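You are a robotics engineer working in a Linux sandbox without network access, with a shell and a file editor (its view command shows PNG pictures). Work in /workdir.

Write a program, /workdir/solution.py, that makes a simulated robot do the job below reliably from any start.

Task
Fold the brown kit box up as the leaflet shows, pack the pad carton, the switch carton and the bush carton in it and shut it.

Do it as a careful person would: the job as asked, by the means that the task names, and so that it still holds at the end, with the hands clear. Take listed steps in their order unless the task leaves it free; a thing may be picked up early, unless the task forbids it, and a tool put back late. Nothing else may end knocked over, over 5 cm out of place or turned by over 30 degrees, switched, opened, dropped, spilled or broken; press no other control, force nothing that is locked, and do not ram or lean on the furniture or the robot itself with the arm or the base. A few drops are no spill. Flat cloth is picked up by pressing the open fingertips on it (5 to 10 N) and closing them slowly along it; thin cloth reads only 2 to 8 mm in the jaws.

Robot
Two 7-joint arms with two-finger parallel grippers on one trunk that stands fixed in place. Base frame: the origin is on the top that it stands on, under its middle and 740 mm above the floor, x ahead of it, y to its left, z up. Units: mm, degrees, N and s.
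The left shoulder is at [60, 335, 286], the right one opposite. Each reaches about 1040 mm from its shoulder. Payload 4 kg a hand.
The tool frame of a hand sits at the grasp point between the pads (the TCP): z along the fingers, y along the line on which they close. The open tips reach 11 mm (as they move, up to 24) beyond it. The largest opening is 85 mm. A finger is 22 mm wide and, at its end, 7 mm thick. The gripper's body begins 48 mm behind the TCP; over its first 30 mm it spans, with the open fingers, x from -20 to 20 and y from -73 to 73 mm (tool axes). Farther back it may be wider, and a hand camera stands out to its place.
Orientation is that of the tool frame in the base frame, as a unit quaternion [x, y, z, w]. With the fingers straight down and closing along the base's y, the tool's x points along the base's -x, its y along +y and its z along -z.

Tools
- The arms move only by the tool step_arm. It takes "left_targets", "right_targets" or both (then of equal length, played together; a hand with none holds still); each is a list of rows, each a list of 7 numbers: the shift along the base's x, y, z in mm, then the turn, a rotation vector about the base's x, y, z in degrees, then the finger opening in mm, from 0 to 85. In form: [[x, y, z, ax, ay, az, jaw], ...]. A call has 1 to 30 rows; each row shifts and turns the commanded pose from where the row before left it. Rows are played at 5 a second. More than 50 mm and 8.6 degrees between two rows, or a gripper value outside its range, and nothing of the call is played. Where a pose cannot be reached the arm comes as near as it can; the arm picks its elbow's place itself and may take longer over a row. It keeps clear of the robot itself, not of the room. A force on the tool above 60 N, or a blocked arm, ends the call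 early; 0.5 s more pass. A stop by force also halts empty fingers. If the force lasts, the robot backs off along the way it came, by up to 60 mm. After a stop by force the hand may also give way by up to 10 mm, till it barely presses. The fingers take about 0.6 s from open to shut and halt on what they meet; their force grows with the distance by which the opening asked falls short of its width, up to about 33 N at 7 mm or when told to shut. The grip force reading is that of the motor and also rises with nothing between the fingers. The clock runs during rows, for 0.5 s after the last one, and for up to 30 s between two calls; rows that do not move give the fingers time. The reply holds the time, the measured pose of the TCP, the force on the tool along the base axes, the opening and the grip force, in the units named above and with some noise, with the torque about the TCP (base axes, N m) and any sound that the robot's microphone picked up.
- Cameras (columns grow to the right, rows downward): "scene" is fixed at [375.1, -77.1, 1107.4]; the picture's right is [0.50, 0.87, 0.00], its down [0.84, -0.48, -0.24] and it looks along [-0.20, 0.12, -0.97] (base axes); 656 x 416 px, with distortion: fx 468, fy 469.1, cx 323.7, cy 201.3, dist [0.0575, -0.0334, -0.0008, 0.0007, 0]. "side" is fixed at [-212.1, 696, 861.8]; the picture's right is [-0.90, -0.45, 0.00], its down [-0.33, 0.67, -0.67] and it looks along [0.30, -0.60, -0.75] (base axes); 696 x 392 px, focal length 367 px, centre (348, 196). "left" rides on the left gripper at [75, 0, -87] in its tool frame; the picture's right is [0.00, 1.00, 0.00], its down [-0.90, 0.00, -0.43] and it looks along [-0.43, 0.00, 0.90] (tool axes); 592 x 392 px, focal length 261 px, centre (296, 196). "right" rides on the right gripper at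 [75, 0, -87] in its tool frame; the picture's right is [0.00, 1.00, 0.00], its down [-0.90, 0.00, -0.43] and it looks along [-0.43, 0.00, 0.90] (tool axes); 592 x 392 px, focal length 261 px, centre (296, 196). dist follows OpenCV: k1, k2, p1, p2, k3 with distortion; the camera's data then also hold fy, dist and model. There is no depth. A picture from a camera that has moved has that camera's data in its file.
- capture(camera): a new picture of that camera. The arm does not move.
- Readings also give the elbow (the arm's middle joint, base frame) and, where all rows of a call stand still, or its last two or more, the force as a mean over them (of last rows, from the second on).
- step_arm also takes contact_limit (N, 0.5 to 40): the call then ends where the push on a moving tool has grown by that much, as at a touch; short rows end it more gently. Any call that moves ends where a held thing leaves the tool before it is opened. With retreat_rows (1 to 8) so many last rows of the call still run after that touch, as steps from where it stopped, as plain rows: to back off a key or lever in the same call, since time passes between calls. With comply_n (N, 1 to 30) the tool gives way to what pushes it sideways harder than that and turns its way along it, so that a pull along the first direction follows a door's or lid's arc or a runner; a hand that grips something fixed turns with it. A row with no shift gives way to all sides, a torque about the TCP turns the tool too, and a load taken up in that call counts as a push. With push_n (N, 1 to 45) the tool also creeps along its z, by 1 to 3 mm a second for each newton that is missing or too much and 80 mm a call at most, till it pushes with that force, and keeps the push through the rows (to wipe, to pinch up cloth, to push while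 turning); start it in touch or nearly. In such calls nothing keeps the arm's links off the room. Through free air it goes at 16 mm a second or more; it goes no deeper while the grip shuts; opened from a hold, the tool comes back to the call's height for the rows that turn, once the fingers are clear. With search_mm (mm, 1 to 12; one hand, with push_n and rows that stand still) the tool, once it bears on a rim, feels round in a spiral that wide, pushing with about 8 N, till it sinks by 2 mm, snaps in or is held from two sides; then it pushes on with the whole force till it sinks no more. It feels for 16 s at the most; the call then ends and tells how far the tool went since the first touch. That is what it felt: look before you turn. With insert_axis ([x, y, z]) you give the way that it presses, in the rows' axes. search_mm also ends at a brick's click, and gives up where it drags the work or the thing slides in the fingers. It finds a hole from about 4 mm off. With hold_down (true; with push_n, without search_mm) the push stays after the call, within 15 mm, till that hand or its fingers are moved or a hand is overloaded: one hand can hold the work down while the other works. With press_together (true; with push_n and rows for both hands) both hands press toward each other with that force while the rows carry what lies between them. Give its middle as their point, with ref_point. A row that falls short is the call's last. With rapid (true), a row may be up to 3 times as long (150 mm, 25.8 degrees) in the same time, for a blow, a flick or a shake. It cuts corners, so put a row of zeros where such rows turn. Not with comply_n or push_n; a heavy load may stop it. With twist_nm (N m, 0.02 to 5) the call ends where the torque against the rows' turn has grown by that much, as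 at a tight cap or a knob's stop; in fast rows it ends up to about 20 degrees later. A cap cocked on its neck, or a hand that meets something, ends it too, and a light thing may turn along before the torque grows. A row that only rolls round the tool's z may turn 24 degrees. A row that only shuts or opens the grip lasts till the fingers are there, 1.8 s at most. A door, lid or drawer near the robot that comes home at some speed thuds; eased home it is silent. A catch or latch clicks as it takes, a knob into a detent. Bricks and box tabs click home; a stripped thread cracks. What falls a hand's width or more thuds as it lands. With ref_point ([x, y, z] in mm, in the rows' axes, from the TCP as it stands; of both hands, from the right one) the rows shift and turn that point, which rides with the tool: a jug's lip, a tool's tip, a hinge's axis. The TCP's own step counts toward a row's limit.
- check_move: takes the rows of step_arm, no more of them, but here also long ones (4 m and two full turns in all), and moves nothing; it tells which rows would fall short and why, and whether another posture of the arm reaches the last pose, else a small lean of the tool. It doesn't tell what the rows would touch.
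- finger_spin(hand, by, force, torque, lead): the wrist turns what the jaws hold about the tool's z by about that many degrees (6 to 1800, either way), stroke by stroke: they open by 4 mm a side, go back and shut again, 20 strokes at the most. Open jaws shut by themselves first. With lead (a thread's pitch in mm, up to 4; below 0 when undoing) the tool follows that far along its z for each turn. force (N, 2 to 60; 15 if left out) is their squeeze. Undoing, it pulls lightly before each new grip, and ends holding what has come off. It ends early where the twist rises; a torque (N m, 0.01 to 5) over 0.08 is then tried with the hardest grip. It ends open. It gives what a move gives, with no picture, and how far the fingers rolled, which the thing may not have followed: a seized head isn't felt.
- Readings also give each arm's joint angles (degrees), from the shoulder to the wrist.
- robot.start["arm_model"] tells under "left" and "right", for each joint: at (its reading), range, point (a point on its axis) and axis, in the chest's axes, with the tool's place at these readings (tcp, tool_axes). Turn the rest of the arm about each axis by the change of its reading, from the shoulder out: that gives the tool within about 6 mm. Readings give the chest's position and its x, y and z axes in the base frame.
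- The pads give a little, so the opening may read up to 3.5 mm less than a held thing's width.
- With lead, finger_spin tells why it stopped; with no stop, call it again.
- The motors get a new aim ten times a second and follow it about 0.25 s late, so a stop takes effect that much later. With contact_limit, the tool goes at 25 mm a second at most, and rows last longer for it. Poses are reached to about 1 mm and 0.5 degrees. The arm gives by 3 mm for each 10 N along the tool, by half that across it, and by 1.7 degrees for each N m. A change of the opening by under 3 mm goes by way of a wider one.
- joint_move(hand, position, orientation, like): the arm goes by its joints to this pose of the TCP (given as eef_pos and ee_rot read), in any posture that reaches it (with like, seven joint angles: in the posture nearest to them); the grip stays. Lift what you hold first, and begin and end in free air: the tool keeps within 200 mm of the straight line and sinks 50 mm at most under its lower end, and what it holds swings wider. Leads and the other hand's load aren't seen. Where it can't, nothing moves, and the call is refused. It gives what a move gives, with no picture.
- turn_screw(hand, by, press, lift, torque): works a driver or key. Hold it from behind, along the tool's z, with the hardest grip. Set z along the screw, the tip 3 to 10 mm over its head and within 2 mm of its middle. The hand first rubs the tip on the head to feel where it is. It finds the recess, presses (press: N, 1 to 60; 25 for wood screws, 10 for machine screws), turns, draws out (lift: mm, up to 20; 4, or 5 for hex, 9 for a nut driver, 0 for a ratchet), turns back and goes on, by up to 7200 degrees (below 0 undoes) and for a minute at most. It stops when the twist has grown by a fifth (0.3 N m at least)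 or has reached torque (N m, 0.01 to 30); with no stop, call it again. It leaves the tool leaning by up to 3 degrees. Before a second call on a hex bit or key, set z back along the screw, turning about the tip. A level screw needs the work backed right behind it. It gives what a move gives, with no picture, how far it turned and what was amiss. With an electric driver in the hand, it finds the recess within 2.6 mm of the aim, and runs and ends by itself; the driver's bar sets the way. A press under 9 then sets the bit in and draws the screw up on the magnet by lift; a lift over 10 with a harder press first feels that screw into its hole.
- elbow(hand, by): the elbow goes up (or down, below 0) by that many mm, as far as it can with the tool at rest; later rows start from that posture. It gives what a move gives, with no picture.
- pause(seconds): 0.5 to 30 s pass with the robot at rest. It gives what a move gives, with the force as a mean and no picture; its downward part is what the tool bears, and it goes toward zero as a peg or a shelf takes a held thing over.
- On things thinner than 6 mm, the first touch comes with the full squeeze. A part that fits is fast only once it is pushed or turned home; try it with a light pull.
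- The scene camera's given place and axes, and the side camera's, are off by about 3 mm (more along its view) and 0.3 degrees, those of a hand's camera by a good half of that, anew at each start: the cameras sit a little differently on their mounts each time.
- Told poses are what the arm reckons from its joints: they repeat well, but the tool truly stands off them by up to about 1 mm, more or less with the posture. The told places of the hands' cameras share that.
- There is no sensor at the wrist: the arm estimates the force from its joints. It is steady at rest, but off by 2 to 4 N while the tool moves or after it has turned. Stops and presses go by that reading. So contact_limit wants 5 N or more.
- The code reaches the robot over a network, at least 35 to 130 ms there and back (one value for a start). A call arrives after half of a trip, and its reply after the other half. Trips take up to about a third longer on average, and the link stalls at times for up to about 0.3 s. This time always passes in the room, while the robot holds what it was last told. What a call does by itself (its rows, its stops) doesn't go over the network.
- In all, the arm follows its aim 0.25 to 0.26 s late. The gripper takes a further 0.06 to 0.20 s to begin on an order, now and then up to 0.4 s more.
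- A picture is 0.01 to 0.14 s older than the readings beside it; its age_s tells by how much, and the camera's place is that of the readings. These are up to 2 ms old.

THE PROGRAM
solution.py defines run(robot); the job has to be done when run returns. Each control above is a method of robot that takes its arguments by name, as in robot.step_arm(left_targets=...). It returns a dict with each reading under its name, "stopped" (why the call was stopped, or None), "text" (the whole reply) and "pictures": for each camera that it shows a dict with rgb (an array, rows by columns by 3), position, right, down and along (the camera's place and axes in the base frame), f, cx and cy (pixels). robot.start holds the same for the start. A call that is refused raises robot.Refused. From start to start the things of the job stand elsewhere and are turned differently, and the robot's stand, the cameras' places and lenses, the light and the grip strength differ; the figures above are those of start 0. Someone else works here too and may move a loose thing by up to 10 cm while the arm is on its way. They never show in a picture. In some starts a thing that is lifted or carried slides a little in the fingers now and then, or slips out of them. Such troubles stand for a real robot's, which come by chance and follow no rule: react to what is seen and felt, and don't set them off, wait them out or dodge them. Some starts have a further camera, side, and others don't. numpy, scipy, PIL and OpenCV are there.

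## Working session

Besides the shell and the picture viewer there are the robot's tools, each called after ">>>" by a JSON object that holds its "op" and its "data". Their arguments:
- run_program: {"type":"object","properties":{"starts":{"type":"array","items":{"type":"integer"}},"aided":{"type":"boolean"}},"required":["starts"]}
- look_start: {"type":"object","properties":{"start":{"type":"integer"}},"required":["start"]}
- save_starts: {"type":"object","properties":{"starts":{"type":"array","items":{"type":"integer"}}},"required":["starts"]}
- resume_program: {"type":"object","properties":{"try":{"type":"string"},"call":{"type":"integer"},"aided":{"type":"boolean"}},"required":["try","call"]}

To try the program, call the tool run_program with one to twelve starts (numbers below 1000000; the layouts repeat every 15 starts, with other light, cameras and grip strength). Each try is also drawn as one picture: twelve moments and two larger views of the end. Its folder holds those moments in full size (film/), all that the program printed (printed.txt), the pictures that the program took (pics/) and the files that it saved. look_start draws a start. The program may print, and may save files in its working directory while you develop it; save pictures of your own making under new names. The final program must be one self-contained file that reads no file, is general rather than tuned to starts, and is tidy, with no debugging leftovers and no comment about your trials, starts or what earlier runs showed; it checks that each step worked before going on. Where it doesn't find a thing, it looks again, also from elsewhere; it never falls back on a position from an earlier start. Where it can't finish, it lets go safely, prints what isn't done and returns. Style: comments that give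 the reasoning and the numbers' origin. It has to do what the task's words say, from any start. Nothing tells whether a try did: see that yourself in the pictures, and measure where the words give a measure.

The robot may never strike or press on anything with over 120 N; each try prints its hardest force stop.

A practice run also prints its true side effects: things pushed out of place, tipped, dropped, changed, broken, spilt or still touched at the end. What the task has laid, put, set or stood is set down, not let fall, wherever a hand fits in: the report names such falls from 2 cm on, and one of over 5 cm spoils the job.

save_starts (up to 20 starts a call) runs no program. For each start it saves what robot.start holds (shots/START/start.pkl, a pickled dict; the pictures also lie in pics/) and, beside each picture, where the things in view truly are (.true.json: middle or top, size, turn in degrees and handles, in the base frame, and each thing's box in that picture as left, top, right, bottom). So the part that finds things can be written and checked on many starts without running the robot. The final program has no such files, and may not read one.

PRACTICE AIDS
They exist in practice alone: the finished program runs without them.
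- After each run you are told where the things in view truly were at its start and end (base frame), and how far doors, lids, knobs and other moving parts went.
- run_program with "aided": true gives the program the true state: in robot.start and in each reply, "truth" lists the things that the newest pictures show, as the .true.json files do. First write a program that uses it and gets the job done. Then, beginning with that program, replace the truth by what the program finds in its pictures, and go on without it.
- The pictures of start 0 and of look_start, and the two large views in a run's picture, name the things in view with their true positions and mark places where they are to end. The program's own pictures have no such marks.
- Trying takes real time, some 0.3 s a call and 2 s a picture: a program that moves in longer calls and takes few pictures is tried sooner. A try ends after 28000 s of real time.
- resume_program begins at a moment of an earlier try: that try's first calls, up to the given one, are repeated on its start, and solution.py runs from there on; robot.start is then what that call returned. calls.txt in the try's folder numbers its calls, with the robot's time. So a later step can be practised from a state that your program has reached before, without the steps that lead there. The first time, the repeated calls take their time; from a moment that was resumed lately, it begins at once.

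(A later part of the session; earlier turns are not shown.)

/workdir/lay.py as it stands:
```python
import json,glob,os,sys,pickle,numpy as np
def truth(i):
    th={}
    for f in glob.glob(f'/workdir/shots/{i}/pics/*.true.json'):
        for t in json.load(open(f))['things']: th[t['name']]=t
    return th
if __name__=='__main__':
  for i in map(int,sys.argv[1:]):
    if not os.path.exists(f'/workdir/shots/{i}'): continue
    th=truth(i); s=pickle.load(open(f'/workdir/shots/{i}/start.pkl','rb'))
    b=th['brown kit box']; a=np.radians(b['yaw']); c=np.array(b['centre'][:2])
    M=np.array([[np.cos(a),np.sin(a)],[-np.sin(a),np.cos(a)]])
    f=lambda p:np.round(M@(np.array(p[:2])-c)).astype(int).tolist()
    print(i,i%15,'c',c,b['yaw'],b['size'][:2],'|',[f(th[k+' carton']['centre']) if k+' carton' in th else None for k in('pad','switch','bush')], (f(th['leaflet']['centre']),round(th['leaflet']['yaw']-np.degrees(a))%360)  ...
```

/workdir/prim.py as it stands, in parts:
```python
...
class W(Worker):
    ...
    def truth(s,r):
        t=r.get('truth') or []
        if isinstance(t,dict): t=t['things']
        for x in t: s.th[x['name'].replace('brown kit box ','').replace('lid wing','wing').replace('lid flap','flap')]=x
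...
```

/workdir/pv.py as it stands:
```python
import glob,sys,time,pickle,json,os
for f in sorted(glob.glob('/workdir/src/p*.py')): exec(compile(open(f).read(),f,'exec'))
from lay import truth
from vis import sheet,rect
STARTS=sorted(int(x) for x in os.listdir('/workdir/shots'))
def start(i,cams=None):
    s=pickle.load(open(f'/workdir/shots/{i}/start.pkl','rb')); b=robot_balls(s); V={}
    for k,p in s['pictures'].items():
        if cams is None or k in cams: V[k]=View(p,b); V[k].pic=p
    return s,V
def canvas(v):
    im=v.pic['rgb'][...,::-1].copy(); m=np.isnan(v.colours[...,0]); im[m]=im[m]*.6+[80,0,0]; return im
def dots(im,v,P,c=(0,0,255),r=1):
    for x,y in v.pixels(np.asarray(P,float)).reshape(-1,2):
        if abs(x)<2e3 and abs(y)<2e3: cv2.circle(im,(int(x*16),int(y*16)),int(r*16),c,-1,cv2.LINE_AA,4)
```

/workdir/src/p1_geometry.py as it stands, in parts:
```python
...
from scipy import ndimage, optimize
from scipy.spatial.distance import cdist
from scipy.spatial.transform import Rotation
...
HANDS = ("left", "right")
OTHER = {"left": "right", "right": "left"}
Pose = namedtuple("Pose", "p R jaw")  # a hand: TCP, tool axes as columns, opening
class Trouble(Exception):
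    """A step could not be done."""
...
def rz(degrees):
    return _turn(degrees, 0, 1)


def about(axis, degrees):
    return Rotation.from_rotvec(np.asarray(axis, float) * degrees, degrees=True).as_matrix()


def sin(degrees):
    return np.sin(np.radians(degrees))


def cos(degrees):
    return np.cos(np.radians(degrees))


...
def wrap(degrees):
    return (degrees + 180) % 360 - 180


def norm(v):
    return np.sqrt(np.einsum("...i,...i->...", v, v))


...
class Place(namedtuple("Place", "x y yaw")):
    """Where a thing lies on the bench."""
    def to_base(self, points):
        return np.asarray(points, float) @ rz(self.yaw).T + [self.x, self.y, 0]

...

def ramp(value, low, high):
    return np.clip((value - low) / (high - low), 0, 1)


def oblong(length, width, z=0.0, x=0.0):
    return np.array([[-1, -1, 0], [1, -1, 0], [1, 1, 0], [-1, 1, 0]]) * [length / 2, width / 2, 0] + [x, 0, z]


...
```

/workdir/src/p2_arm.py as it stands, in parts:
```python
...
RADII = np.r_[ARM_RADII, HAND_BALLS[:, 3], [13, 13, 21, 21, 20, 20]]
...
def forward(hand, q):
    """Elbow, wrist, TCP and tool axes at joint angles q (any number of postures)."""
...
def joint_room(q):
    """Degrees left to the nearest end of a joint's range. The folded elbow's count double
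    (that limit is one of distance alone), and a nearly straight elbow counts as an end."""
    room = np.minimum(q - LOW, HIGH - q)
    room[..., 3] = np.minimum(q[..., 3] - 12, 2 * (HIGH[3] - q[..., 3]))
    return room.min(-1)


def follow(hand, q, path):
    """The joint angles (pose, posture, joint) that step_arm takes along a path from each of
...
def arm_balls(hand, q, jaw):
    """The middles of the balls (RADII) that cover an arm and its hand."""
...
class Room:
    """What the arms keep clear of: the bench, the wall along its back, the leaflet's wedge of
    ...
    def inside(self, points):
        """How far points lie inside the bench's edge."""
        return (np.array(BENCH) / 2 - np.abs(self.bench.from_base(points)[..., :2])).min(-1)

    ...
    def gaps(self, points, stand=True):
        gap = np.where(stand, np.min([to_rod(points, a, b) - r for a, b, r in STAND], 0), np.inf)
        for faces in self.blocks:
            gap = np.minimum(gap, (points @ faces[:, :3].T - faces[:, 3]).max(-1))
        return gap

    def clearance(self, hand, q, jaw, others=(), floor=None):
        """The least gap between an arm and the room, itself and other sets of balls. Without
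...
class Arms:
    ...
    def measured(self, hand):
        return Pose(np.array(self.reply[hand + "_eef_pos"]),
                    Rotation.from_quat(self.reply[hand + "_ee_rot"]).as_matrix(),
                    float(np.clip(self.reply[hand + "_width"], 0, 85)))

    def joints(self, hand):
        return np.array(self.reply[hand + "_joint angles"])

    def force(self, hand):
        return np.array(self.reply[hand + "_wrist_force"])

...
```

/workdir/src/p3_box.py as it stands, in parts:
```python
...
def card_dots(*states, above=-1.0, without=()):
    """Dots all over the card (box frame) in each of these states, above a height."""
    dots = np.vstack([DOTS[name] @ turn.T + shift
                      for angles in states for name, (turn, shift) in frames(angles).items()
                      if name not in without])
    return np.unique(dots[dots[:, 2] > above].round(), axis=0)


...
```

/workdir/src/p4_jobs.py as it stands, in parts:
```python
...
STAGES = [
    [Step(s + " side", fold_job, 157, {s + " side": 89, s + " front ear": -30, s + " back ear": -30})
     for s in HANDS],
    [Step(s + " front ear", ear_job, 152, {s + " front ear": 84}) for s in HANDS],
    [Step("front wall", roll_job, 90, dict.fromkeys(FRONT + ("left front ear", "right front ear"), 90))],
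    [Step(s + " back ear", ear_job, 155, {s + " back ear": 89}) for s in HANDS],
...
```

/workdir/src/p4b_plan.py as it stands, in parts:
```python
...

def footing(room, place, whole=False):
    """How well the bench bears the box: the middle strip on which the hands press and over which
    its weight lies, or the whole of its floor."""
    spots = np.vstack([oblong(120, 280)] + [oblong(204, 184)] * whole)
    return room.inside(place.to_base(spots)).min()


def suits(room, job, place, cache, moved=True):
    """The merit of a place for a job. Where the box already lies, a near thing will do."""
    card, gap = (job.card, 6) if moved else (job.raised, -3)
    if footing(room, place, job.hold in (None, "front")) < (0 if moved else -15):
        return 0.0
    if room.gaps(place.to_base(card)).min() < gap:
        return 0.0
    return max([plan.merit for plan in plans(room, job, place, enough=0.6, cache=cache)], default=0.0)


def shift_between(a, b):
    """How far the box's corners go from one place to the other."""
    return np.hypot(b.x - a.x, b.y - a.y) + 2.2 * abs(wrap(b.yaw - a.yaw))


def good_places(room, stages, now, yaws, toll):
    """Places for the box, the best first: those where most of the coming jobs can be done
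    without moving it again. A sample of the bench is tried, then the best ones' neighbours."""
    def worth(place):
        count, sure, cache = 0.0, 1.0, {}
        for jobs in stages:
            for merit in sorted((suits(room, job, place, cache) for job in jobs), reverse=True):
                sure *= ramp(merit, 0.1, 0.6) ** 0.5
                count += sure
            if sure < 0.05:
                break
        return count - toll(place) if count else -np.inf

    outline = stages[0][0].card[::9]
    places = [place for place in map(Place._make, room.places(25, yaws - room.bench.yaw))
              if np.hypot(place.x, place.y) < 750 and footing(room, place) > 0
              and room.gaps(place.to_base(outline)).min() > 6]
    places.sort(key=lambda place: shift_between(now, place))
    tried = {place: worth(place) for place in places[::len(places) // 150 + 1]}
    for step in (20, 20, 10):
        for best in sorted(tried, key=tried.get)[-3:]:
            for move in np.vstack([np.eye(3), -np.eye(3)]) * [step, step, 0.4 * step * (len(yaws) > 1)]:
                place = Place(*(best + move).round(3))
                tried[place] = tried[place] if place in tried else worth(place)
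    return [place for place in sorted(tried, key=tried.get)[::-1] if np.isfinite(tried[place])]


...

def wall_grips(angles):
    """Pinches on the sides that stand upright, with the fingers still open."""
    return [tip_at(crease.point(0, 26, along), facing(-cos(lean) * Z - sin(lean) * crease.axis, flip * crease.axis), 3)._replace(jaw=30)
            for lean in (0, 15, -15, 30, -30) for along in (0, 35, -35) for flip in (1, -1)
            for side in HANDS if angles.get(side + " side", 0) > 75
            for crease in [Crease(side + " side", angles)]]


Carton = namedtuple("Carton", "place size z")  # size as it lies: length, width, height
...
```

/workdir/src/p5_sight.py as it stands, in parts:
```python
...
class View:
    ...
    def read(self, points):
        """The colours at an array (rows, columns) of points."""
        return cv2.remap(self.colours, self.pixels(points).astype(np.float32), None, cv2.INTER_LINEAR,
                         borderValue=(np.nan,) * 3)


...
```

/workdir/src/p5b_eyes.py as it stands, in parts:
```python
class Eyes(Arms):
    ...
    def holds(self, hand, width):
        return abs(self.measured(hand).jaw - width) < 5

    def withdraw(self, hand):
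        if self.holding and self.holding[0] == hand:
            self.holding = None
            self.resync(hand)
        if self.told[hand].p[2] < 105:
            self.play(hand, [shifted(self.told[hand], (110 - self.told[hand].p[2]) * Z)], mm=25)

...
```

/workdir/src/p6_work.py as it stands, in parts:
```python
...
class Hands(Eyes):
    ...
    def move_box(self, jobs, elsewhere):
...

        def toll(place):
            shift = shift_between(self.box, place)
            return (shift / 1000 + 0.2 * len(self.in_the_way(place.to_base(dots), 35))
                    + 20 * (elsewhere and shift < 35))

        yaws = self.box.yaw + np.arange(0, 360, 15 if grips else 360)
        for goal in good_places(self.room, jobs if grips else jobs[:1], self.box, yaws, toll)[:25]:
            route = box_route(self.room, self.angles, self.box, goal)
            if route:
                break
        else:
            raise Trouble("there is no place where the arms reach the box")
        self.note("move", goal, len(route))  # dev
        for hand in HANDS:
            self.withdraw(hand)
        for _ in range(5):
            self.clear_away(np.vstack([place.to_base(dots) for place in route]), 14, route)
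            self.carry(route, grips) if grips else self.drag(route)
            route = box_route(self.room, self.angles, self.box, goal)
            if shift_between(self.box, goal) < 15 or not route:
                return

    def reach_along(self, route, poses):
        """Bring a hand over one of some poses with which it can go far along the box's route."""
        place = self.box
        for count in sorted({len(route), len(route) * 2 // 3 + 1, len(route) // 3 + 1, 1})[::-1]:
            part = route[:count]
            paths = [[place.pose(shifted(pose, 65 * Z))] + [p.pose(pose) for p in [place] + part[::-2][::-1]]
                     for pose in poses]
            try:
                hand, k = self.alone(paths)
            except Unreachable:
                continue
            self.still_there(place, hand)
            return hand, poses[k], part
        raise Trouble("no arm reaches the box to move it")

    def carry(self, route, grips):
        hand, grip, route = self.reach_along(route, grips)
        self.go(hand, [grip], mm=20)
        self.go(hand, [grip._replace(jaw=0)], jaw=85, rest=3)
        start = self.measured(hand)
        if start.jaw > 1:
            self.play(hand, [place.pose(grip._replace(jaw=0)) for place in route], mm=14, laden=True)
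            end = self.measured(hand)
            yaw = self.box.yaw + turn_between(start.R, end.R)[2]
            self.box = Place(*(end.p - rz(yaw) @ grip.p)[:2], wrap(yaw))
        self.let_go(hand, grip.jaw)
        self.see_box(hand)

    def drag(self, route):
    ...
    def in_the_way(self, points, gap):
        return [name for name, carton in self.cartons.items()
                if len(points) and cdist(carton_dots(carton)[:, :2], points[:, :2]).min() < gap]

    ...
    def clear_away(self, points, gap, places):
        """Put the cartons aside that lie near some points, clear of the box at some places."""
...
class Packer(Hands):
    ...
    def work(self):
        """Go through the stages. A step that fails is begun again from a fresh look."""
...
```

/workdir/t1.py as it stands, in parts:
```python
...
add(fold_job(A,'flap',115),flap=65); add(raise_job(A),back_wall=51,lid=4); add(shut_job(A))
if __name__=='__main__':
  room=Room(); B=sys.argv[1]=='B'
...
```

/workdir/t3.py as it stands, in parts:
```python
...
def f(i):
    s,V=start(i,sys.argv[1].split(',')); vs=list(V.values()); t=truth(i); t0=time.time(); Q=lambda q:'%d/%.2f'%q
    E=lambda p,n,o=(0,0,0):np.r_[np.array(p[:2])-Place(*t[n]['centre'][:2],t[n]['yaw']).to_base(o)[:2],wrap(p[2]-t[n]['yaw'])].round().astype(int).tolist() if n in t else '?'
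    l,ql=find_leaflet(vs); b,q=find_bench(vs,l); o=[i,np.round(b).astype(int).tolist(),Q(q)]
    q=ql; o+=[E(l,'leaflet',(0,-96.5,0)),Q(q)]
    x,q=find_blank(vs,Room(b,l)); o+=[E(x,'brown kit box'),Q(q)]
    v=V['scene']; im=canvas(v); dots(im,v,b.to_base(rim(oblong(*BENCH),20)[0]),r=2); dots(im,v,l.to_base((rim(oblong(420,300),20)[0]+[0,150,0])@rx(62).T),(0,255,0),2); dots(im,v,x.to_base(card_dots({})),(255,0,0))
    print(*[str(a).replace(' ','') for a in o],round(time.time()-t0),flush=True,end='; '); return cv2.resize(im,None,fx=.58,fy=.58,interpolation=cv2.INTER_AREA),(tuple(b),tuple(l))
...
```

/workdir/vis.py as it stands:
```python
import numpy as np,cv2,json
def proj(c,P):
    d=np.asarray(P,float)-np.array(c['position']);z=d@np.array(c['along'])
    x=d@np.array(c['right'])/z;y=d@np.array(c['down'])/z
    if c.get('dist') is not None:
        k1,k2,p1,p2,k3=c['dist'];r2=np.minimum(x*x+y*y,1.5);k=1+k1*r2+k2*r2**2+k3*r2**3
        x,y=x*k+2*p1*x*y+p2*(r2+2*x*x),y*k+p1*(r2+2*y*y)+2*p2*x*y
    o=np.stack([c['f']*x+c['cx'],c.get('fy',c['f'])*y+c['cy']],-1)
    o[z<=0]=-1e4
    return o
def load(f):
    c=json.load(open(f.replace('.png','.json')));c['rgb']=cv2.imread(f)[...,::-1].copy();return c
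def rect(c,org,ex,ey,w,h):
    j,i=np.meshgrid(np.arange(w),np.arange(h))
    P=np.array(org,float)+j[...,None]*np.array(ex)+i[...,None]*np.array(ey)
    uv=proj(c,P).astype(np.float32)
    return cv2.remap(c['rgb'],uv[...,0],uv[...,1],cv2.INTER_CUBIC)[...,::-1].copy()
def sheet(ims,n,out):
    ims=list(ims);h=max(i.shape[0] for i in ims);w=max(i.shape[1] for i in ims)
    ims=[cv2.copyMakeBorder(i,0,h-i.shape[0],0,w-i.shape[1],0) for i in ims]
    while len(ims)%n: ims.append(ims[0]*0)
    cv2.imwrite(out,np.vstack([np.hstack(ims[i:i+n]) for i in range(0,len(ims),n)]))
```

View /workdir/start0/pics/000_scene.png

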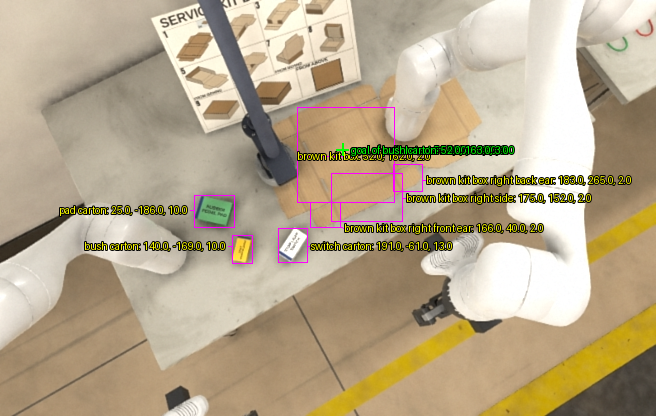

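```bash
cd /workdir && cat > mock.py <<'EOF'
# offline kinematic run of the whole logic with ideal perception
from pv import *
ROOMS=json.load(open('/workdir/tmp/rooms.json'))
class Fake:
    class Refused(Exception): pass
    def __init__(s,i):
        s.start=pickle.load(open(f'/workdir/shots/{i}/start.pkl','rb')); s.q={h:np.array(s.start[h+'_joint angles']) for h in HANDS}
        s.jaw={h:85. for h in HANDS}; s.t=0; s.calls=0; s.room=Room(*map(Place._make,ROOMS[str(i%15)])); s.warn=[]; s.tag=''
    def rep(s):
        s.calls+=1; r={'time_s':s.t,'stopped':None,'text':''}
        for h in HANDS:
            _,_,p,R=forward(h,s.q[h]); r.update({h+'_eef_pos':p,h+'_ee_rot':Rotation.from_matrix(R).as_quat(),h+'_width':s.jaw[h],h+'_joint angles':s.q[h],h+'_wrist_force':np.zeros(3)})
        return r
    def check(s,h,tr,kind):
        o=[(arm_balls(OTHER[h],s.q[OTHER[h]],s.jaw[OTHER[h]]),RADII)]
        g=s.room.clearance(h,tr,np.full(len(tr),s.jaw[h])).min(); g2=s.room.clearance(h,tr,np.full(len(tr),s.jaw[h]),o).min(); j=joint_room(tr).min()
        if g2<3 or j<2:
            import traceback; fr=[f for f in traceback.extract_stack() if 'src/' in f.filename and f.name not in('go','play','hop','travel')][-1]
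            s.warn.append(f'{fr.name}:{fr.lineno} {kind} room{g:.0f} arm{g2:.0f} j{j:.0f}')
    def pause(s,seconds): s.t+=seconds; return s.rep()
    def step_arm(s,left_targets=None,right_targets=None,**k):
        h='left' if left_targets else 'right'; rows=left_targets or right_targets; assert len(rows)<=30
        _,_,p,R=forward(h,s.q[h]); P=[]
        for r in rows:
            assert norm(np.array(r[:3]))<=50 and norm(np.array(r[3:6]))<=8.6,r
            p=p+r[:3]; R=about(r[3:6],1)@R; P.append(Pose(p,R,r[6]))
        tr,miss=follow(h,[s.q[h]],P+P[-1:]*2); s.q[h]=tr[-1,0]; s.jaw[h]=rows[-1][6]; s.t+=.2*len(rows)+.65; s.check(h,tr[:,0],'rows')
        if miss[0]>2: s.warn.append('miss %.0f'%miss[0])
        return s.rep()
    def joint_move(s,hand,position,orientation,like):
        s.check(hand,np.linspace(s.q[hand],like,10),'hop'); s.q[hand]=np.array(like); s.t+=2.3; return s.rep()
class M(Packer):
    def survey(s,i):
        s.room=s.robot.room; th=truth(i); b=th['brown kit box']; s.box=Place(*b['centre'][:2],b['yaw']); s.t0=time.process_time()
        for n in CARTONS: t=th[n+' carton']; s.cartons[n]=Carton(Place(*t['centre'][:2],t['yaw']),CARTONS[n].size,0)
    def see_box(s,*a,**k): pass
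    def gauge(s,e,c): s.angles.update(e)
    def see_cartons(s): pass
    def see_carton(s,*a): pass
    def holds(s,*a): return True
    def note(s,tag,*a):
        if tag=='press': s.clicks+=2
        for w in s.robot.warn: print('   !',w)
        s.robot.warn=[]
        r=lambda p:[int(x) for x in p]
        if tag=='step': print(f'[{s.robot.t:.0f}s cpu{time.process_time()-s.t0:.0f}]',''.join(w[:2] for w in a[0].split()),end=' ')
        if tag=='plan': print(a[0].hand[0],a[0].way,'%.1f/%.1f'%(a[0].merit,a[1]),end=' ')
        if tag=='move': print('\n MOVE',r(s.box),r(a[0]),a[1],end=' ')
        if tag=='carton': print('C',a[0],a[1][0],r(a[2].place),end=' ')
        sys.stdout.flush()
if __name__=='__main__':
  for i in map(int,sys.argv[1:]):
    print('\n=====',i); m=M(Fake(i)); m.survey(i)
    try: m.work(); m.note('step','E N D'); print(m.robot.calls,'calls')
    except Trouble as e: print('FAILED',e)
EOF
sed -i 's/        if start.jaw > 1:/        if self.holds(hand, CARD):/' src/p6_work.py
python3 - <<'EOF'
import re
p='/workdir/src/p5b_eyes.py'; s=open(p).read()
s=s.replace("return abs(self.measured(hand).jaw - width) < 5","return max(1, width - 5) < self.measured(hand).jaw < width + 5")
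open(p,'w').write(s)
EOF
grep -h "^grip" runs/031*/log.txt; export OMP_NUM_THREADS=1; (timeout 500 python3 mock.py 19 > tmp/m1.txt 2>&1 & timeout 500 python3 mock.py 0 > tmp/m2.txt 2>&1; wait); cat tmp/m1.txt tmp/m2.txt
```

```text
grip l e [0, 0, 0] F [0, 0, 1] w 56.0
grip l e [0, 0, 0] F [1, 0, 1] w 48.0
grip l e [0, 0, 0] F [1, 0, 3] w 9.5

===== 19
[0s cpu1] risi l 8 1.0/1.0 [35s cpu2] lesi r 3 0.3/0.3 [75s cpu3] rifrea l 8 1.0/1.0 [105s cpu4] lefrea l 4 0.8/1.0 C pad l [583, 467, 115] [162s cpu6] frwa Trying again, as the arms can't reach the work.

 MOVE [264, 379, 112] [264, 301, 314] 27 C pad l [671, 413, 115] C switch l [636, 590, 127] C bush l [548, 714, -18] [235s cpu39] frwa r 6 1.0/1.0 [288s cpu40] lebaea l 20 1.0/1.0 [318s cpu41] ribaea l 2 0.8/0.8 [337s cpu41] lewi l 2 1.0/1.0 [384s cpu42] riwi r 21 0.7/0.8 [428s cpu43] fl l 0 0.8/0.9 [471s cpu43] bawa l 2 0.8/1.0    ! withdraw:28 rows room40 arm-5 j50
   ! make_way:51 hop room133 arm-5 j62
[521s cpu44] pa C pad l [265, 304, 43] [551s cpu44] sw C switch l [305, 263, 43] [577s cpu44] bu C bush l [227, 344, 43] [602s cpu45] li l 4 1.0/1.0 [656s cpu45] END 317 calls

===== 0
[0s cpu1] risi l 9 0.5/0.5 Trying again, as there is no place where the arms reach the box.
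Trying again, as there is no place where the arms reach the box.
Trying again, as there is no place where the arms reach the box.
Trying again, as there is no place where the arms reach the box.
Trying again, as there is no place where the arms reach the box.
Trying again, as there is no place where the arms reach the box.
FAILED there is no place where the arms reach the box
```

```bash
cd /workdir && cat > tmp/d1.py <<'EOF'
import sys; sys.path.insert(0,'/workdir')
from mock import *
m=M(Fake(0)); m.survey(0); m.angles.update(STAGES[0][1].result); m.stages[0].pop(1)
jobs, angles = [], dict(m.angles)
for stage in m.stages:
    jobs.append([step.job(angles, step.name, step.top) for step in stage])
    for step in stage: angles.update(step.result)
for pl in [(210,-70,-15),(228,-100,0),(190,-40,-30),(200,-60,0),(220,-40,-10)]:
    pl=Place(*pl); c={}
    print(pl,round(footing(m.room,pl)),round(footing(m.room,pl,True)),[(round(suits(m.room,j,pl,c),1),int(m.room.gaps(pl.to_base(j.card)).min())) for js in jobs for j in js])
room=m.room; outline=jobs[0][0].card[::9]
places = [place for place in map(Place._make, room.places(25, m.box.yaw+np.arange(0,360,15) - room.bench.yaw))
              if np.hypot(place.x, place.y) < 750 and footing(room, place) > 0
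              and room.gaps(place.to_base(outline)).min() > 6]
print(len(places),np.round(places[:60]).astype(int).tolist())
EOF
OMP_NUM_THREADS=1 python3 tmp/d1.py | sed 's/np.float64//g'
```

```text
Place(x=210, y=-70, yaw=-15) -15 -43 [(0.0, 21), (0.0, 37), (0.0, 37), (0.0, 37), (0.0, 57), (0.0, 57), (0.0, 57), (0.0, 57), (0.0, 57), (0.0, 57), (0.0, 57), (0.0, 57), (0.0, 57), (0.0, 57)]
Place(x=228, y=-100, yaw=0) -1 -42 [(0.0, 28), (0.0, 28), (0.0, 28), (0.0, 28), (0.0, 47), (0.0, 47), (0.0, 66), (0.0, 66), (0.0, 66), (0.0, 65), (0.0, 66), (0.0, 66), (0.0, 66), (0.0, 65)]
Place(x=190, y=-40, yaw=-30) -23 -36 [(0.0, -15), (0.0, 28), (0.0, 28), (0.0, 28), (0.0, 28), (0.0, 28), (0.0, 28), (0.0, 28), (0.0, 28), (0.0, 28), (0.0, 28), (0.0, 28), (0.0, 28), (0.0, 28)]
Place(x=200, y=-60, yaw=0) 27 -14 [(0.0, 0), ((0.7), 23), ((0.6), 23), ((0.8), 23), (0.0, 23), ((0.8), 23), ((0.7), 23), ((0.7), 23), ((0.9), 23), ((0.4), 37), (0.0, 41), (0.0, 41), (0.0, 41), (0.0, 37)]
Place(x=220, y=-40, yaw=-10) -14 -47 [(0.0, 23), (0.0, 50), (0.0, 50), (0.0, 50), (0.0, 50), (0.0, 50), (0.0, 50), (0.0, 50), (0.0, 60), (0.0, 60), (0.0, 60), (0.0, 60), (0.0, 60), (0.0, 60)]
1050 [[213, -97, -4], [213, -72, -4], [214, -47, -4], [214, -22, -4], [214, -22, 176], [214, 3, -4], [214, 3, 176], [214, 28, -4], [214, 28, 176], [214, 53, -4], [214, 53, 176], [214, 78, 176], [215, 103, 176], [215, 128, 176], [215, 153, 176], [215, 178, 176], [215, 203, 176], [216, 228, 176], [216, 253, 176], [216, 278, 176], [216, 303, 176], [218, 553, -4], [218, 578, -4], [218, 603, -4], [189, -22, 191], [189, 3, 176], [189, 3, 191], [189, 28, 176], [189, 28, 191], [189, 53, 176], [189, 53, 191], [189, 78, 176], [189, 78, 191], [190, 103, 176], [190, 153, 176], [190, 178, 176], [190, 203, 191], [193, 553, 11], [193,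 578, -4], [193, 578, 11], [193, 603, -4], [193, 603, 11], [163, -97, 206], [164, 3, 191], [164, 28, 176], [164, 28, 191], [164, 28, 206], [164, 53, 176], [164, 53, 191], [164, 53, 206], [164, 78, 191], [164, 78, 206], [168, 553, 206], [168, 578, -4], [168, 578, 11], [168, 578, 26], [168, 578, 206], [168, 578, 341], [168, 603, -4], [168, 603, 11]]
```

```bash
cd /workdir && cat >> tmp/d1.py <<'EOF'
t=time.time(); W=[suits(room,jobs[0][0],p,{}) for p in places]; print(time.time()-t)
for p,w in zip(places,W):
    if w>0: c={}; print(np.round(p).astype(int),[round(float(suits(m.room,j,p,c)),1) for js in jobs for j in js])
EOF
sed -i '/^print(len(places)/d;/^for pl in/,+2d' tmp/d1.py; python3 - <<'EOF'
p='/workdir/src/p4b_plan.py'; s=open(p).read()
a=s.index('\n\n\n\ndef footing'); b=s.index('def suits')
s=s[:a]+'''

def footing(room, place):
    """How well the bench bears the box's middle strip, on which the hands press and over which
    its weight lies."""
    return room.inside(place.to_base(oblong(120, 280))).min()


'''+s[b:]
s=s.replace('footing(room, place, job.hold in (None, "front"))','footing(room, place)')
open(p,'w').write(s)
EOF
OMP_NUM_THREADS=1 python3 tmp/d1.py | head -70
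```

```text
16.67372965812683
[213 -97  -4] [0.5, 0.1, 0.9, 1.0, 0.0, 0.6, 0.7, 0.6, 1.0, 0.6, 1.0, 1.0, 1.0, 1.0]
[213 -72  -4] [0.0, 0.7, 0.6, 0.9, 0.0, 0.8, 0.7, 0.7, 1.0, 0.5, 1.0, 1.0, 1.0, 1.0]
[214  53 176] [0.8, 0.7, 0.7, 0.7, 0.7, 0.0, 0.7, 0.8, 0.8, 0.4, 1.0, 0.9, 1.0, 0.7]
[214  78 176] [0.7, 1.0, 0.8, 0.8, 0.8, 0.0, 0.8, 1.0, 0.7, 0.4, 1.0, 1.0, 1.0, 0.6]
[215 103 176] [0.7, 0.7, 0.4, 0.8, 0.8, 0.0, 1.0, 0.9, 0.9, 0.2, 1.0, 1.0, 1.0, 0.5]
[215 128 176] [0.7, 0.9, 0.3, 1.0, 0.6, 0.0, 0.7, 0.7, 0.7, 0.1, 1.0, 1.0, 1.0, 0.5]
[216 253 176] [0.5, 1.0, 0.0, 0.8, 0.7, 0.7, 0.9, 0.0, 0.7, 0.2, 1.0, 0.3, 1.0, 1.0]
[216 278 176] [0.5, 1.0, 0.0, 0.9, 0.5, 0.8, 0.9, 0.0, 0.7, 0.1, 1.0, 0.0, 1.0, 1.0]
[216 303 176] [0.7, 1.0, 0.0, 0.9, 0.4, 0.7, 1.0, 0.2, 0.7, 0.0, 1.0, 0.0, 1.0, 1.0]
[218 553  -4] [1.0, 0.0, 0.0, 0.0, 0.0, 0.0, 0.0, 0.0, 0.0, 0.0, 0.7, 1.0, 0.2, 0.3]
[218 578  -4] [0.7, 0.0, 0.0, 0.0, 0.0, 0.0, 0.0, 0.0, 0.0, 0.0, 1.0, 1.0, 0.7, 0.0]
[218 603  -4] [0.7, 0.0, 0.0, 0.0, 0.0, 0.0, 0.0, 0.0, 0.0, 0.0, 1.0, 1.0, 1.0, 0.0]
[189  28 191] [0.5, 0.6, 0.0, 0.7, 0.8, 0.5, 0.7, 0.9, 1.0, 0.5, 1.0, 0.0, 1.0, 0.0]
[189  53 191] [0.5, 0.8, 0.4, 0.9, 0.5, 0.4, 0.7, 0.6, 1.0, 0.5, 1.0, 0.1, 1.0, 0.0]
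[189  78 176] [0.9, 1.0, 0.5, 0.7, 0.8, 0.0, 0.8, 1.0, 0.7, 0.0, 1.0, 0.9, 1.0, 0.1]
[189  78 191] [0.8, 0.8, 0.7, 0.9, 0.7, 0.0, 1.0, 0.7, 1.0, 0.6, 1.0, 0.4, 1.0, 0.0]
[193 553  11] [1.0, 0.0, 0.1, 0.0, 0.0, 0.1, 0.0, 0.0, 0.0, 0.1, 0.4, 1.0, 0.0, 0.9]
[193 578  -4] [0.4, 0.0, 0.0, 0.0, 0.0, 0.0, 0.0, 0.0, 0.0, 0.0, 0.9, 1.0, 0.6, 0.0]
[193 578  11] [1.0, 0.0, 0.1, 0.0, 0.0, 0.0, 0.0, 0.0, 0.0, 0.0, 0.9, 1.0, 0.3, 0.6]
[193 603  -4] [0.1, 0.0, 0.0, 0.0, 0.0, 0.0, 0.0, 0.0, 0.0, 0.0, 1.0, 1.0, 1.0, 0.0]
[193 603  11] [0.7, 0.0, 0.1, 0.0, 0.0, 0.0, 0.0, 0.0, 0.0, 0.0, 1.0, 1.0, 0.8, 0.2]
[164  28 191] [0.3, 1.0, 0.0, 0.8, 0.5, 0.1, 0.7, 0.6, 0.8, 0.4, 0.8, 0.0, 1.0, 0.0]
[164  28 206] [0.5, 0.6, 0.0, 0.1, 0.7, 0.7, 1.0, 0.5, 0.9, 0.6, 1.0, 0.0, 1.0, 0.0]
[164  53 191] [0.4, 0.8, 0.4, 0.7, 0.5, 0.2, 0.7, 0.7, 0.9, 0.5, 1.0, 0.0, 1.0, 0.0]
[164  53 206] [0.7, 0.6, 0.0, 0.0, 0.6, 0.7, 0.7, 0.5, 0.9, 0.6, 1.0, 0.0, 1.0, 0.0]
[164  78 191] [0.6, 0.8, 0.4, 0.6, 0.6, 0.0, 0.7, 0.7, 0.8, 0.5, 1.0, 0.0, 1.0, 0.0]
[164  78 206] [0.7, 0.6, 0.1, 0.0, 0.8, 0.7, 0.8, 0.5, 0.6, 0.7, 1.0, 0.0, 1.0, 0.0]
[168 553 206] [0.5, 1.0, 1.0, 0.9, 0.2, 0.0, 0.6, 0.8, 0.6, 0.0, 0.2, 0.0, 1.0, 0.9]
[168 578  11] [1.0, 0.0, 0.0, 0.0, 0.0, 0.0, 0.0, 0.0, 0.0, 0.0, 0.7, 1.0, 0.1, 0.5]
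[168 578  26] [0.8, 0.0, 0.1, 0.0, 0.0, 0.0, 0.0, 0.0, 0.0, 0.0, 0.7, 1.0, 0.0, 1.0]
[168 578 206] [0.5, 1.0, 1.0, 0.9, 0.0, 0.0, 0.6, 0.4, 0.8, 0.0, 0.6, 0.0, 1.0, 0.0]
[168 578 341] [0.7, 0.0, 0.0, 0.0, 0.0, 0.0, 0.0, 0.0, 0.0, 0.0, 0.7, 0.9, 0.7, 0.0]
[168 603  -4] [0.1, 0.0, 0.0, 0.0, 0.0, 0.0, 0.0, 0.0, 0.0, 0.0, 1.0, 1.0, 0.9, 0.0]
[168 603  11] [0.9, 0.0, 0.0, 0.0, 0.0, 0.0, 0.0, 0.0, 0.0, 0.0, 1.0, 1.0, 0.6, 0.1]
[139  78 206] [0.5, 0.5, 0.1, 0.0, 0.7, 0.2, 1.0, 0.7, 0.8, 0.5, 0.7, 0.0, 1.0, 0.0]
[142 478 221] [0.9, 1.0, 0.0, 0.9, 0.1, 0.0, 1.0, 0.7, 0.6, 0.0, 0.0, 0.0, 0.0, 1.0]
[142 478 236] [0.8, 1.0, 0.0, 0.9, 0.2, 0.1, 0.1, 0.1, 0.1, 0.4, 0.0, 0.0, 0.0, 1.0]
[142 503 221] [0.9, 0.9, 0.4, 0.9, 0.4, 0.0, 1.0, 0.7, 0.6, 0.0, 0.0, 0.0, 0.1, 1.0]
[142 503 236] [0.9, 1.0, 0.0, 0.9, 0.3, 0.0, 0.1, 0.1, 0.1, 0.0, 0.0, 0.0, 0.2, 1.0]
[142 503 266] [0.3, 1.0, 0.0, 0.8, 0.7, 0.6, 0.0, 0.0, 0.0, 0.0, 0.0, 0.0, 0.1, 0.0]
[143 528 221] [1.0, 1.0, 0.8, 0.9, 0.4, 0.0, 1.0, 0.7, 0.6, 0.0, 0.0, 0.0, 0.6, 1.0]
[143 528 236] [1.0, 1.0, 0.3, 0.9, 0.3, 0.0, 0.1, 0.1, 0.1, 0.0, 0.0, 0.0, 0.6, 1.0]
[143 528 266] [0.3, 0.3, 0.0, 0.3, 0.2, 0.6, 0.0, 0.0, 0.0, 0.0, 0.0, 0.0, 0.6, 0.0]
[143 553  41] [0.6, 0.0, 0.2, 0.0, 0.0, 0.0, 0.0, 0.0, 0.0, 0.0, 0.0, 1.0, 0.0, 1.0]
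[143 553 221] [1.0, 1.0, 0.8, 0.8, 0.0, 0.0, 0.8, 1.0, 0.7, 0.0, 0.0, 0.0, 1.0, 0.1]
[143 553 236] [1.0, 1.0, 0.6, 0.9, 0.1, 0.0, 0.1, 0.1, 0.1, 0.0, 0.0, 0.0, 1.0, 1.0]
[143 553 266] [0.2, 0.4, 0.0, 0.2, 0.1, 0.6, 0.0, 0.0, 0.0, 0.0, 0.0, 0.0, 1.0, 0.0]
[143 578  26] [0.8, 0.0, 0.1, 0.0, 0.0, 0.0, 0.0, 0.0, 0.0, 0.0, 0.5, 1.0, 0.0, 1.0]
[143 578  41] [0.4, 0.0, 0.2, 0.0, 0.0, 0.0, 0.0, 0.0, 0.0, 0.0, 0.5, 1.0, 0.0, 1.0]
[143 578 221] [0.5, 0.9, 1.0, 0.6, 0.0, 0.0, 0.8, 1.0, 0.8, 0.0, 0.5, 0.0, 1.0, 0.2]
[143 578 236] [0.4, 0.6, 0.6, 0.4, 0.0, 0.0, 0.0, 0.0, 0.1, 0.0, 0.5, 0.0, 1.0, 0.0]
[143 603  11] [0.5, 0.0, 0.0, 0.0, 0.0, 0.0, 0.0, 0.0, 0.0, 0.0, 1.0, 1.0, 0.6, 0.0]
[143 603 221] [0.5, 0.7, 1.0, 0.9, 0.0, 0.0, 0.7, 1.0, 0.9, 0.0, 1.0, 0.0, 1.0, 0.0]
[117 479 251] [0.4, 1.0, 0.0, 0.9, 0.4, 0.1, 0.0, 0.0, 0.0, 0.7, 0.0, 0.0, 0.0, 0.6]
[117 504 236] [0.9, 1.0, 0.0, 0.9, 0.2, 0.0, 0.8, 0.4, 0.7, 0.0, 0.0, 0.0, 0.0, 0.8]
[117 504 251] [0.9, 1.0, 0.0, 0.9, 0.3, 0.0, 0.0, 0.0, 0.1, 0.0, 0.0, 0.0, 0.0, 0.0]
[117 504 266] [0.4, 1.0, 0.0, 0.8, 0.7, 0.8, 0.0, 0.0, 0.0, 0.0, 0.0, 0.0, 0.0, 0.0]
[118 529 236] [1.0, 1.0, 0.4, 0.9, 0.4, 0.0, 0.8, 0.9, 0.6, 0.0, 0.0, 0.0, 0.4, 0.9]
[118 529 251] [0.3, 1.0, 0.0, 0.3, 0.1, 0.0, 0.0, 0.0, 0.1, 0.0, 0.0, 0.0, 0.5, 0.0]
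[118 529 266] [0.4, 0.4, 0.0, 0.4, 0.4, 0.0, 0.0, 0.0, 0.0, 0.0, 0.0, 0.0, 0.5, 0.0]
[118 529 281] [0.4, 0.8, 0.0, 0.5, 0.3, 0.3, 0.0, 0.0, 0.0, 0.0, 0.0, 0.0, 0.4, 0.4]
[118 554 221] [0.5, 1.0, 0.8, 0.5, 0.2, 0.0, 0.7, 0.9, 0.7, 0.0, 0.0, 0.0, 0.8, 0.2]
[118 554 236] [1.0, 1.0, 0.7, 0.9, 0.2, 0.0, 0.8, 0.9, 0.6, 0.0, 0.0, 0.0, 0.9, 1.0]
[118 554 251] [0.3, 0.8, 0.2, 0.3, 0.2, 0.2, 0.0, 0.0, 0.1, 0.0, 0.0, 0.0, 1.0, 0.0]
[118 579  26] [1.0, 0.0, 0.1, 0.0, 0.0, 0.0, 0.0, 0.0, 0.0, 0.0, 0.3, 1.0, 0.0, 0.8]
[118 579  41] [0.6, 0.0, 0.1, 0.0, 0.0, 0.0, 0.0, 0.0, 0.0, 0.0, 0.3, 1.0, 0.0, 1.0]
[118 579 221] [0.5, 0.9, 1.0, 0.5, 0.2, 0.0, 0.6, 0.9, 0.8, 0.0, 0.3, 0.0, 1.0, 0.0]
[118 579 236] [0.5, 0.7, 0.7, 0.7, 0.0, 0.0, 0.8, 0.0, 0.9, 0.0, 0.3, 0.0, 1.0, 0.3]
[118 604  -4] [0.2, 0.0, 0.0, 0.0, 0.0, 0.0, 0.0, 0.0, 0.0, 0.0, 0.9, 1.0, 0.9, 0.0]Traceback (most recent call last):
  File "/workdir/tmp/d1.py", line 14, in <module>
    if w>0: c={}; print(np.round(p).astype(int),[round(float(suits(m.room,j,p,c)),1) for js in jobs for j in js])
                  ~~~~~^^^^^^^^^^^^^^^^^^^^^^^^^^^^^^^^^^^^^^^^^^^^^^^^^^^^^^^^^^^^^^^^^^^^^^^^^^^^^^^^^^^^^^^^^^
BrokenPipeError: [Errno 32] Broken pipe
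```

```bash
cd /workdir && python3 - <<'EOF'
p='/workdir/src/p4b_plan.py'; s=open(p).read()
a=s.index('def good_places'); b=s.index('def wall_grips')
s=s[:a]+'''class Routes:
    """The shortest ways by which the box can slide from where it lies to all other places,
    turned or not. Flat card may lie under the robot's feet, and is soon drawn out from there."""

    def __init__(self, room, angles, start, turning):
        dots = card_dots(angles)[::5]
        places = np.vstack([start, room.places(20, start.yaw - room.bench.yaw + np.arange(0, 360, 10 if turning else 360))])
        leeway = norm(self.corner(places) - self.corner(start)) / 4  # none is asked of the start
        borne = room.inside(lay(oblong(120, 280), places)).min(1)
        kept = (borne >= np.minimum(-25, borne[0] + leeway - 3)) & (norm(places[:, :2]) < 850)
        places, points = places[kept], lay(dots, places[kept])
        gap = room.gaps(points, stand=dots[:, 2] > 8).min(1)
        kept = gap >= np.minimum(14, gap[0] + leeway[kept] - 3)
        self.places, toll = places[kept], 1 + (room.gaps(points[kept]) < 0).sum(1) / 4
        self.tree = cKDTree(self.corner(self.places))
        steps = self.tree.sparse_distance_matrix(self.tree, 38, output_type="coo_matrix")
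        self.cost, self.before = dijkstra(steps.multiply(toll).tocsr(), indices=0, return_predecessors=True)

    @staticmethod
    def corner(places):
        """Places as points whose distances tell how far the box's corners move."""
        x, y, yaw = np.transpose(places)
        return np.stack([x, y, 130 * cos(yaw), 130 * sin(yaw)], -1)

    def length(self, goal):
        off, k = self.tree.query(self.corner(goal))
        return self.cost[k] if off < 25 else np.inf

    def to(self, goal):
        """The places after the start up to a goal."""
        route, k = [goal], self.before[self.tree.query(self.corner(goal))[1]]
        while k > 0:
            route.append(Place(*self.places[k]))
            k = self.before[k]
        return route[::2][::-1]


def good_place(room, stages, routes, turning, toll):
    """The place for the box where most of the coming jobs can be done without moving it again.
    A sample of the bench is tried, the denser the nearer, and then the best ones' neighbours."""
    def worth(place):
        count, sure, cache = 0.0, 1.0, {}
        for jobs in stages:
            merits = sorted((suits(room, job, place, cache) for job in jobs), reverse=True)
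            effort.extend(merits)
            for merit in merits:
                sure *= ramp(merit, 0.1, 0.6) ** 0.5
                count += sure
            if sure < 0.05:
                break
        return count - routes.length(place) / 250 - toll(place) if count else -np.inf

    tried, effort = {}, []
    order = routes.cost * np.random.default_rng(0).random(len(routes.cost)) ** 0.4
    for k in np.argsort(order)[:np.isfinite(order).sum()]:
        tried[Place(*routes.places[k])] = worth(Place(*routes.places[k]))
        if np.count_nonzero(effort) > 400:
            break
    for step in (20, 14, 8):
        for best in sorted(tried, key=tried.get)[-3:]:
            for move in np.vstack([np.eye(3), -np.eye(3)]) * [step, step, 0.4 * step * turning]:
                place = Place(*(best + move).round(3))
                tried[place] = tried[place] if place in tried else worth(place)
    if not np.isfinite(max(tried.values())):
        raise Trouble("there is no place where the arms reach the box")
    return max(tried, key=tried.get)


'''+s[b:]
s=s.replace('''    return np.hypot(b.x - a.x, b.y - a.y) + 2.2 * abs(wrap(b.yaw - a.yaw))''','''    return np.hypot(b.x - a.x, b.y - a.y) + 2.2 * abs(wrap(b.yaw - a.yaw))''')
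open(p,'w').write(s)

p='/workdir/src/p1_geometry.py'; s=open(p).read()
s=s.replace("from scipy.spatial.distance import cdist","from scipy.sparse.csgraph import dijkstra\nfrom scipy.spatial import cKDTree\nfrom scipy.spatial.distance import cdist")
s=s.replace('''def ramp(''','''def lay(points, places):
    """A thing's points with it lying at each of an array of places."""
    return points @ np.swapaxes(rz(places[:, 2]), 1, 2) + (places * [1, 1, 0])[:, None]


def ramp(''')
open(p,'w').write(s)

p='/workdir/src/p6_work.py'; s=open(p).read()
a=s.index('        def toll(place):'); b=s.index('    def reach_along')
s=s[:a]+'''        def toll(place):
            return (0.3 * len(self.in_the_way(place.to_base(dots), 35))
                    + 20 * (elsewhere and shift_between(self.box, place) < 30))

        routes = Routes(self.room, self.angles, self.box, bool(grips))
        goal = good_place(self.room, jobs if grips else jobs[:1], routes, bool(grips), toll)
        self.note("move", goal, routes.length(goal))  # dev
        for hand in HANDS:
            self.withdraw(hand)
        for _ in range(5):
            route = routes.to(goal)
            self.clear_away(np.vstack([place.to_base(dots) for place in route]), 20, route)
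            self.carry(route, grips) if grips else self.drag(route)
            if shift_between(self.box, goal) < 10:
                return
            routes = Routes(self.room, self.angles, self.box, bool(grips))
            if np.isinf(routes.length(goal)):
                return

'''+s[b:]
s=s.replace("[place] + part[::-2][::-1]","[place] + part")
open(p,'w').write(s)
EOF
sed -i "s/r(a\[0\]),a\[1\],end/r(a[0]),int(a[1]),end/" mock.py
cat > mm <<'EOF'
#!/bin/bash
# mock runs on two cores
cd /workdir; export OMP_NUM_THREADS=1
printf '%s\n' "$@" | xargs -P2 -I{} sh -c 'timeout 900 python3 mock.py {} > tmp/m_{}.txt 2>&1'
for i in "$@"; do cat tmp/m_$i.txt; done
EOF
chmod +x mm; ./mm 0 2 3 8
```

```text
===== 0
[0s cpu1] risi l 9 0.5/0.5 
 MOVE [52, 162, -4] [189, 73, 196] 823 C switch l [-87, -144, 162] C bush l [-162, -244, -131] Trying again, as no arm reaches the box to move it.
[188s cpu88] lesi l 8 1.0/1.0 [242s cpu90] lefrea r 21 0.5/0.5 
 MOVE [169, 93, -144] [216, -13, -4] 566 [322s cpu161] rifrea r 3 1.0/1.0 [354s cpu162] frwa l 6 0.8/0.9 [406s cpu163] ribaea r 2 0.8/0.8 [449s cpu165] lebaea l 13 0.6/0.7 [493s cpu167] lewi r 28 0.9/0.8 [535s cpu168] riwi l 6 0.7/0.7 [586s cpu169] fl l 8 1.0/1.0 [628s cpu170] bawa l 6 0.4/1.0 [676s cpu170] pa C pad l [215, -9, 85] [710s cpu170] sw C switch l [271, -13, 85] [733s cpu171] bu C bush l [160, -6, -94] [757s cpu171] li l 6 1.0/1.0 [809s cpu171] END 387 calls

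===== 2
[0s cpu1] risi r 16 0.9/0.8 
 MOVE [145, -140, 2] [224, 29, 182] 761 C switch r [-85, -524, -165] Trying again, as no arm reaches the box to move it.
[97s cpu91] lesi r 18 0.9/0.9 [161s cpu93] lefrea l 23 0.2/0.2 
 MOVE [149, -170, -118] [210, -32, -8] 331 [212s cpu165] rifrea r 8 1.0/1.0 [248s cpu166] frwa r 8 0.8/0.8 [300s cpu166] ribaea r 20 0.8/0.9 [331s cpu167] lebaea l 13 0.6/0.6    ! miss 5
[375s cpu169] lewi r 28 0.9/0.9 [423s cpu170] riwi r 4 0.9/0.8 [475s cpu171] fl l 8 1.0/1.0 [533s cpu172] bawa l 6 0.5/0.7 [593s cpu172] pa C pad r [38, -600, 75] C pad r [208, -29, 82] [645s cpu173] sw C switch r [265, -37, -98] [675s cpu173] bu C bush r [154, -21, -98] [701s cpu173] li l 2 0.8/0.8 [746s cpu173] END 359 calls

===== 3

 MOVE [223, 270, 136] [408, 479, 136] 576 C pad l [623, 291, -21] C switch l [694, 397, 70]    ! alone:62 hop room144 arm144 j2
   ! alone:62 hop room144 arm144 j2
C bush l [694, 185, 104] [88s cpu7] risi l 0 1.0/1.0 [128s cpu8] lesi l 4 0.8/0.9 [166s cpu9] lefrea l 2 1.0/1.0 [183s cpu10] rifrea l 2 1.0/1.0 [206s cpu11] frwa l 0 1.0/1.0 [247s cpu11] lebaea r 20 0.3/0.3 
 MOVE [408, 479, 136] [280, 329, 344] 436 [312s cpu37] ribaea l 0 0.9/1.0 [337s cpu37] lewi l 2 1.0/1.0 [383s cpu37] riwi l 0 0.6/0.6 [416s cpu37] fl l 2 1.0/1.0 [450s cpu38] bawa l 2 0.8/1.0 [503s cpu38] pa C pad l [279, 333, 74] [528s cpu38] sw C switch l [334, 317, -105] [551s cpu38] bu C bush l [676, 238, 104] Trying again, as no arm reaches.

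 MOVE [280, 329, -15] [275, 323, -6] 23 [584s cpu47] bu C bush l [676, 238, 104] Trying again, as no arm reaches.

 MOVE [275, 323, -6] [280, 329, 4] 23 [620s cpu57] bu C bush l [676, 238, 104] Trying again, as no arm reaches.

 MOVE [280, 329, 3] [275, 323, 354] 23 [657s cpu68] bu C bush l [676, 238, 104] Trying again, as no arm reaches.

 MOVE [275, 323, -5] [280, 329, 4] 23 [693s cpu80] bu C bush l [676, 238, 104] Trying again, as no arm reaches.

 MOVE [280, 329, 4] [275, 323, 354] 23 [729s cpu92] bu C bush l [676, 238, 104] Trying again, as no arm reaches.

 MOVE [275, 323, -6] [280, 329, 4] 23 [766s cpu105] bu C bush l [676, 238, 104] FAILED no arm reaches

===== 8
[0s cpu0] risi r 9 0.9/0.9 
 MOVE [190, 145, -24] [260, -75, -4] 268 C pad l [-135, -215, 45] C switch l [-10, -140, -37] C bush l [264, -365, 44] [121s cpu90] lesi l 16 0.6/0.6 [169s cpu92] rifrea r 10 1.0/1.0 [201s cpu93] lefrea l 2 0.8/0.8 [243s cpu95] frwa r 8 1.0/1.0 [301s cpu96] ribaea r 0 0.9/1.0    ! engage:64 rows room2 arm2 j39
[330s cpu96] lebaea l 14 0.8/0.9    ! miss 3
[370s cpu97] riwi l 0 1.0/1.0 [420s cpu98] lewi r 0 0.8/1.0 [474s cpu100] fl l 8 1.0/1.0 [518s cpu101] bawa l 6 0.6/0.8 [578s cpu101] pa C pad l [258, -71, 85] [618s cpu102] sw C switch l [315, -75, -94] [637s cpu102] bu C bush l [203, -68, 85] [664s cpu102] li l 2 1.0/1.0 [716s cpu103] END 347 calls
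```

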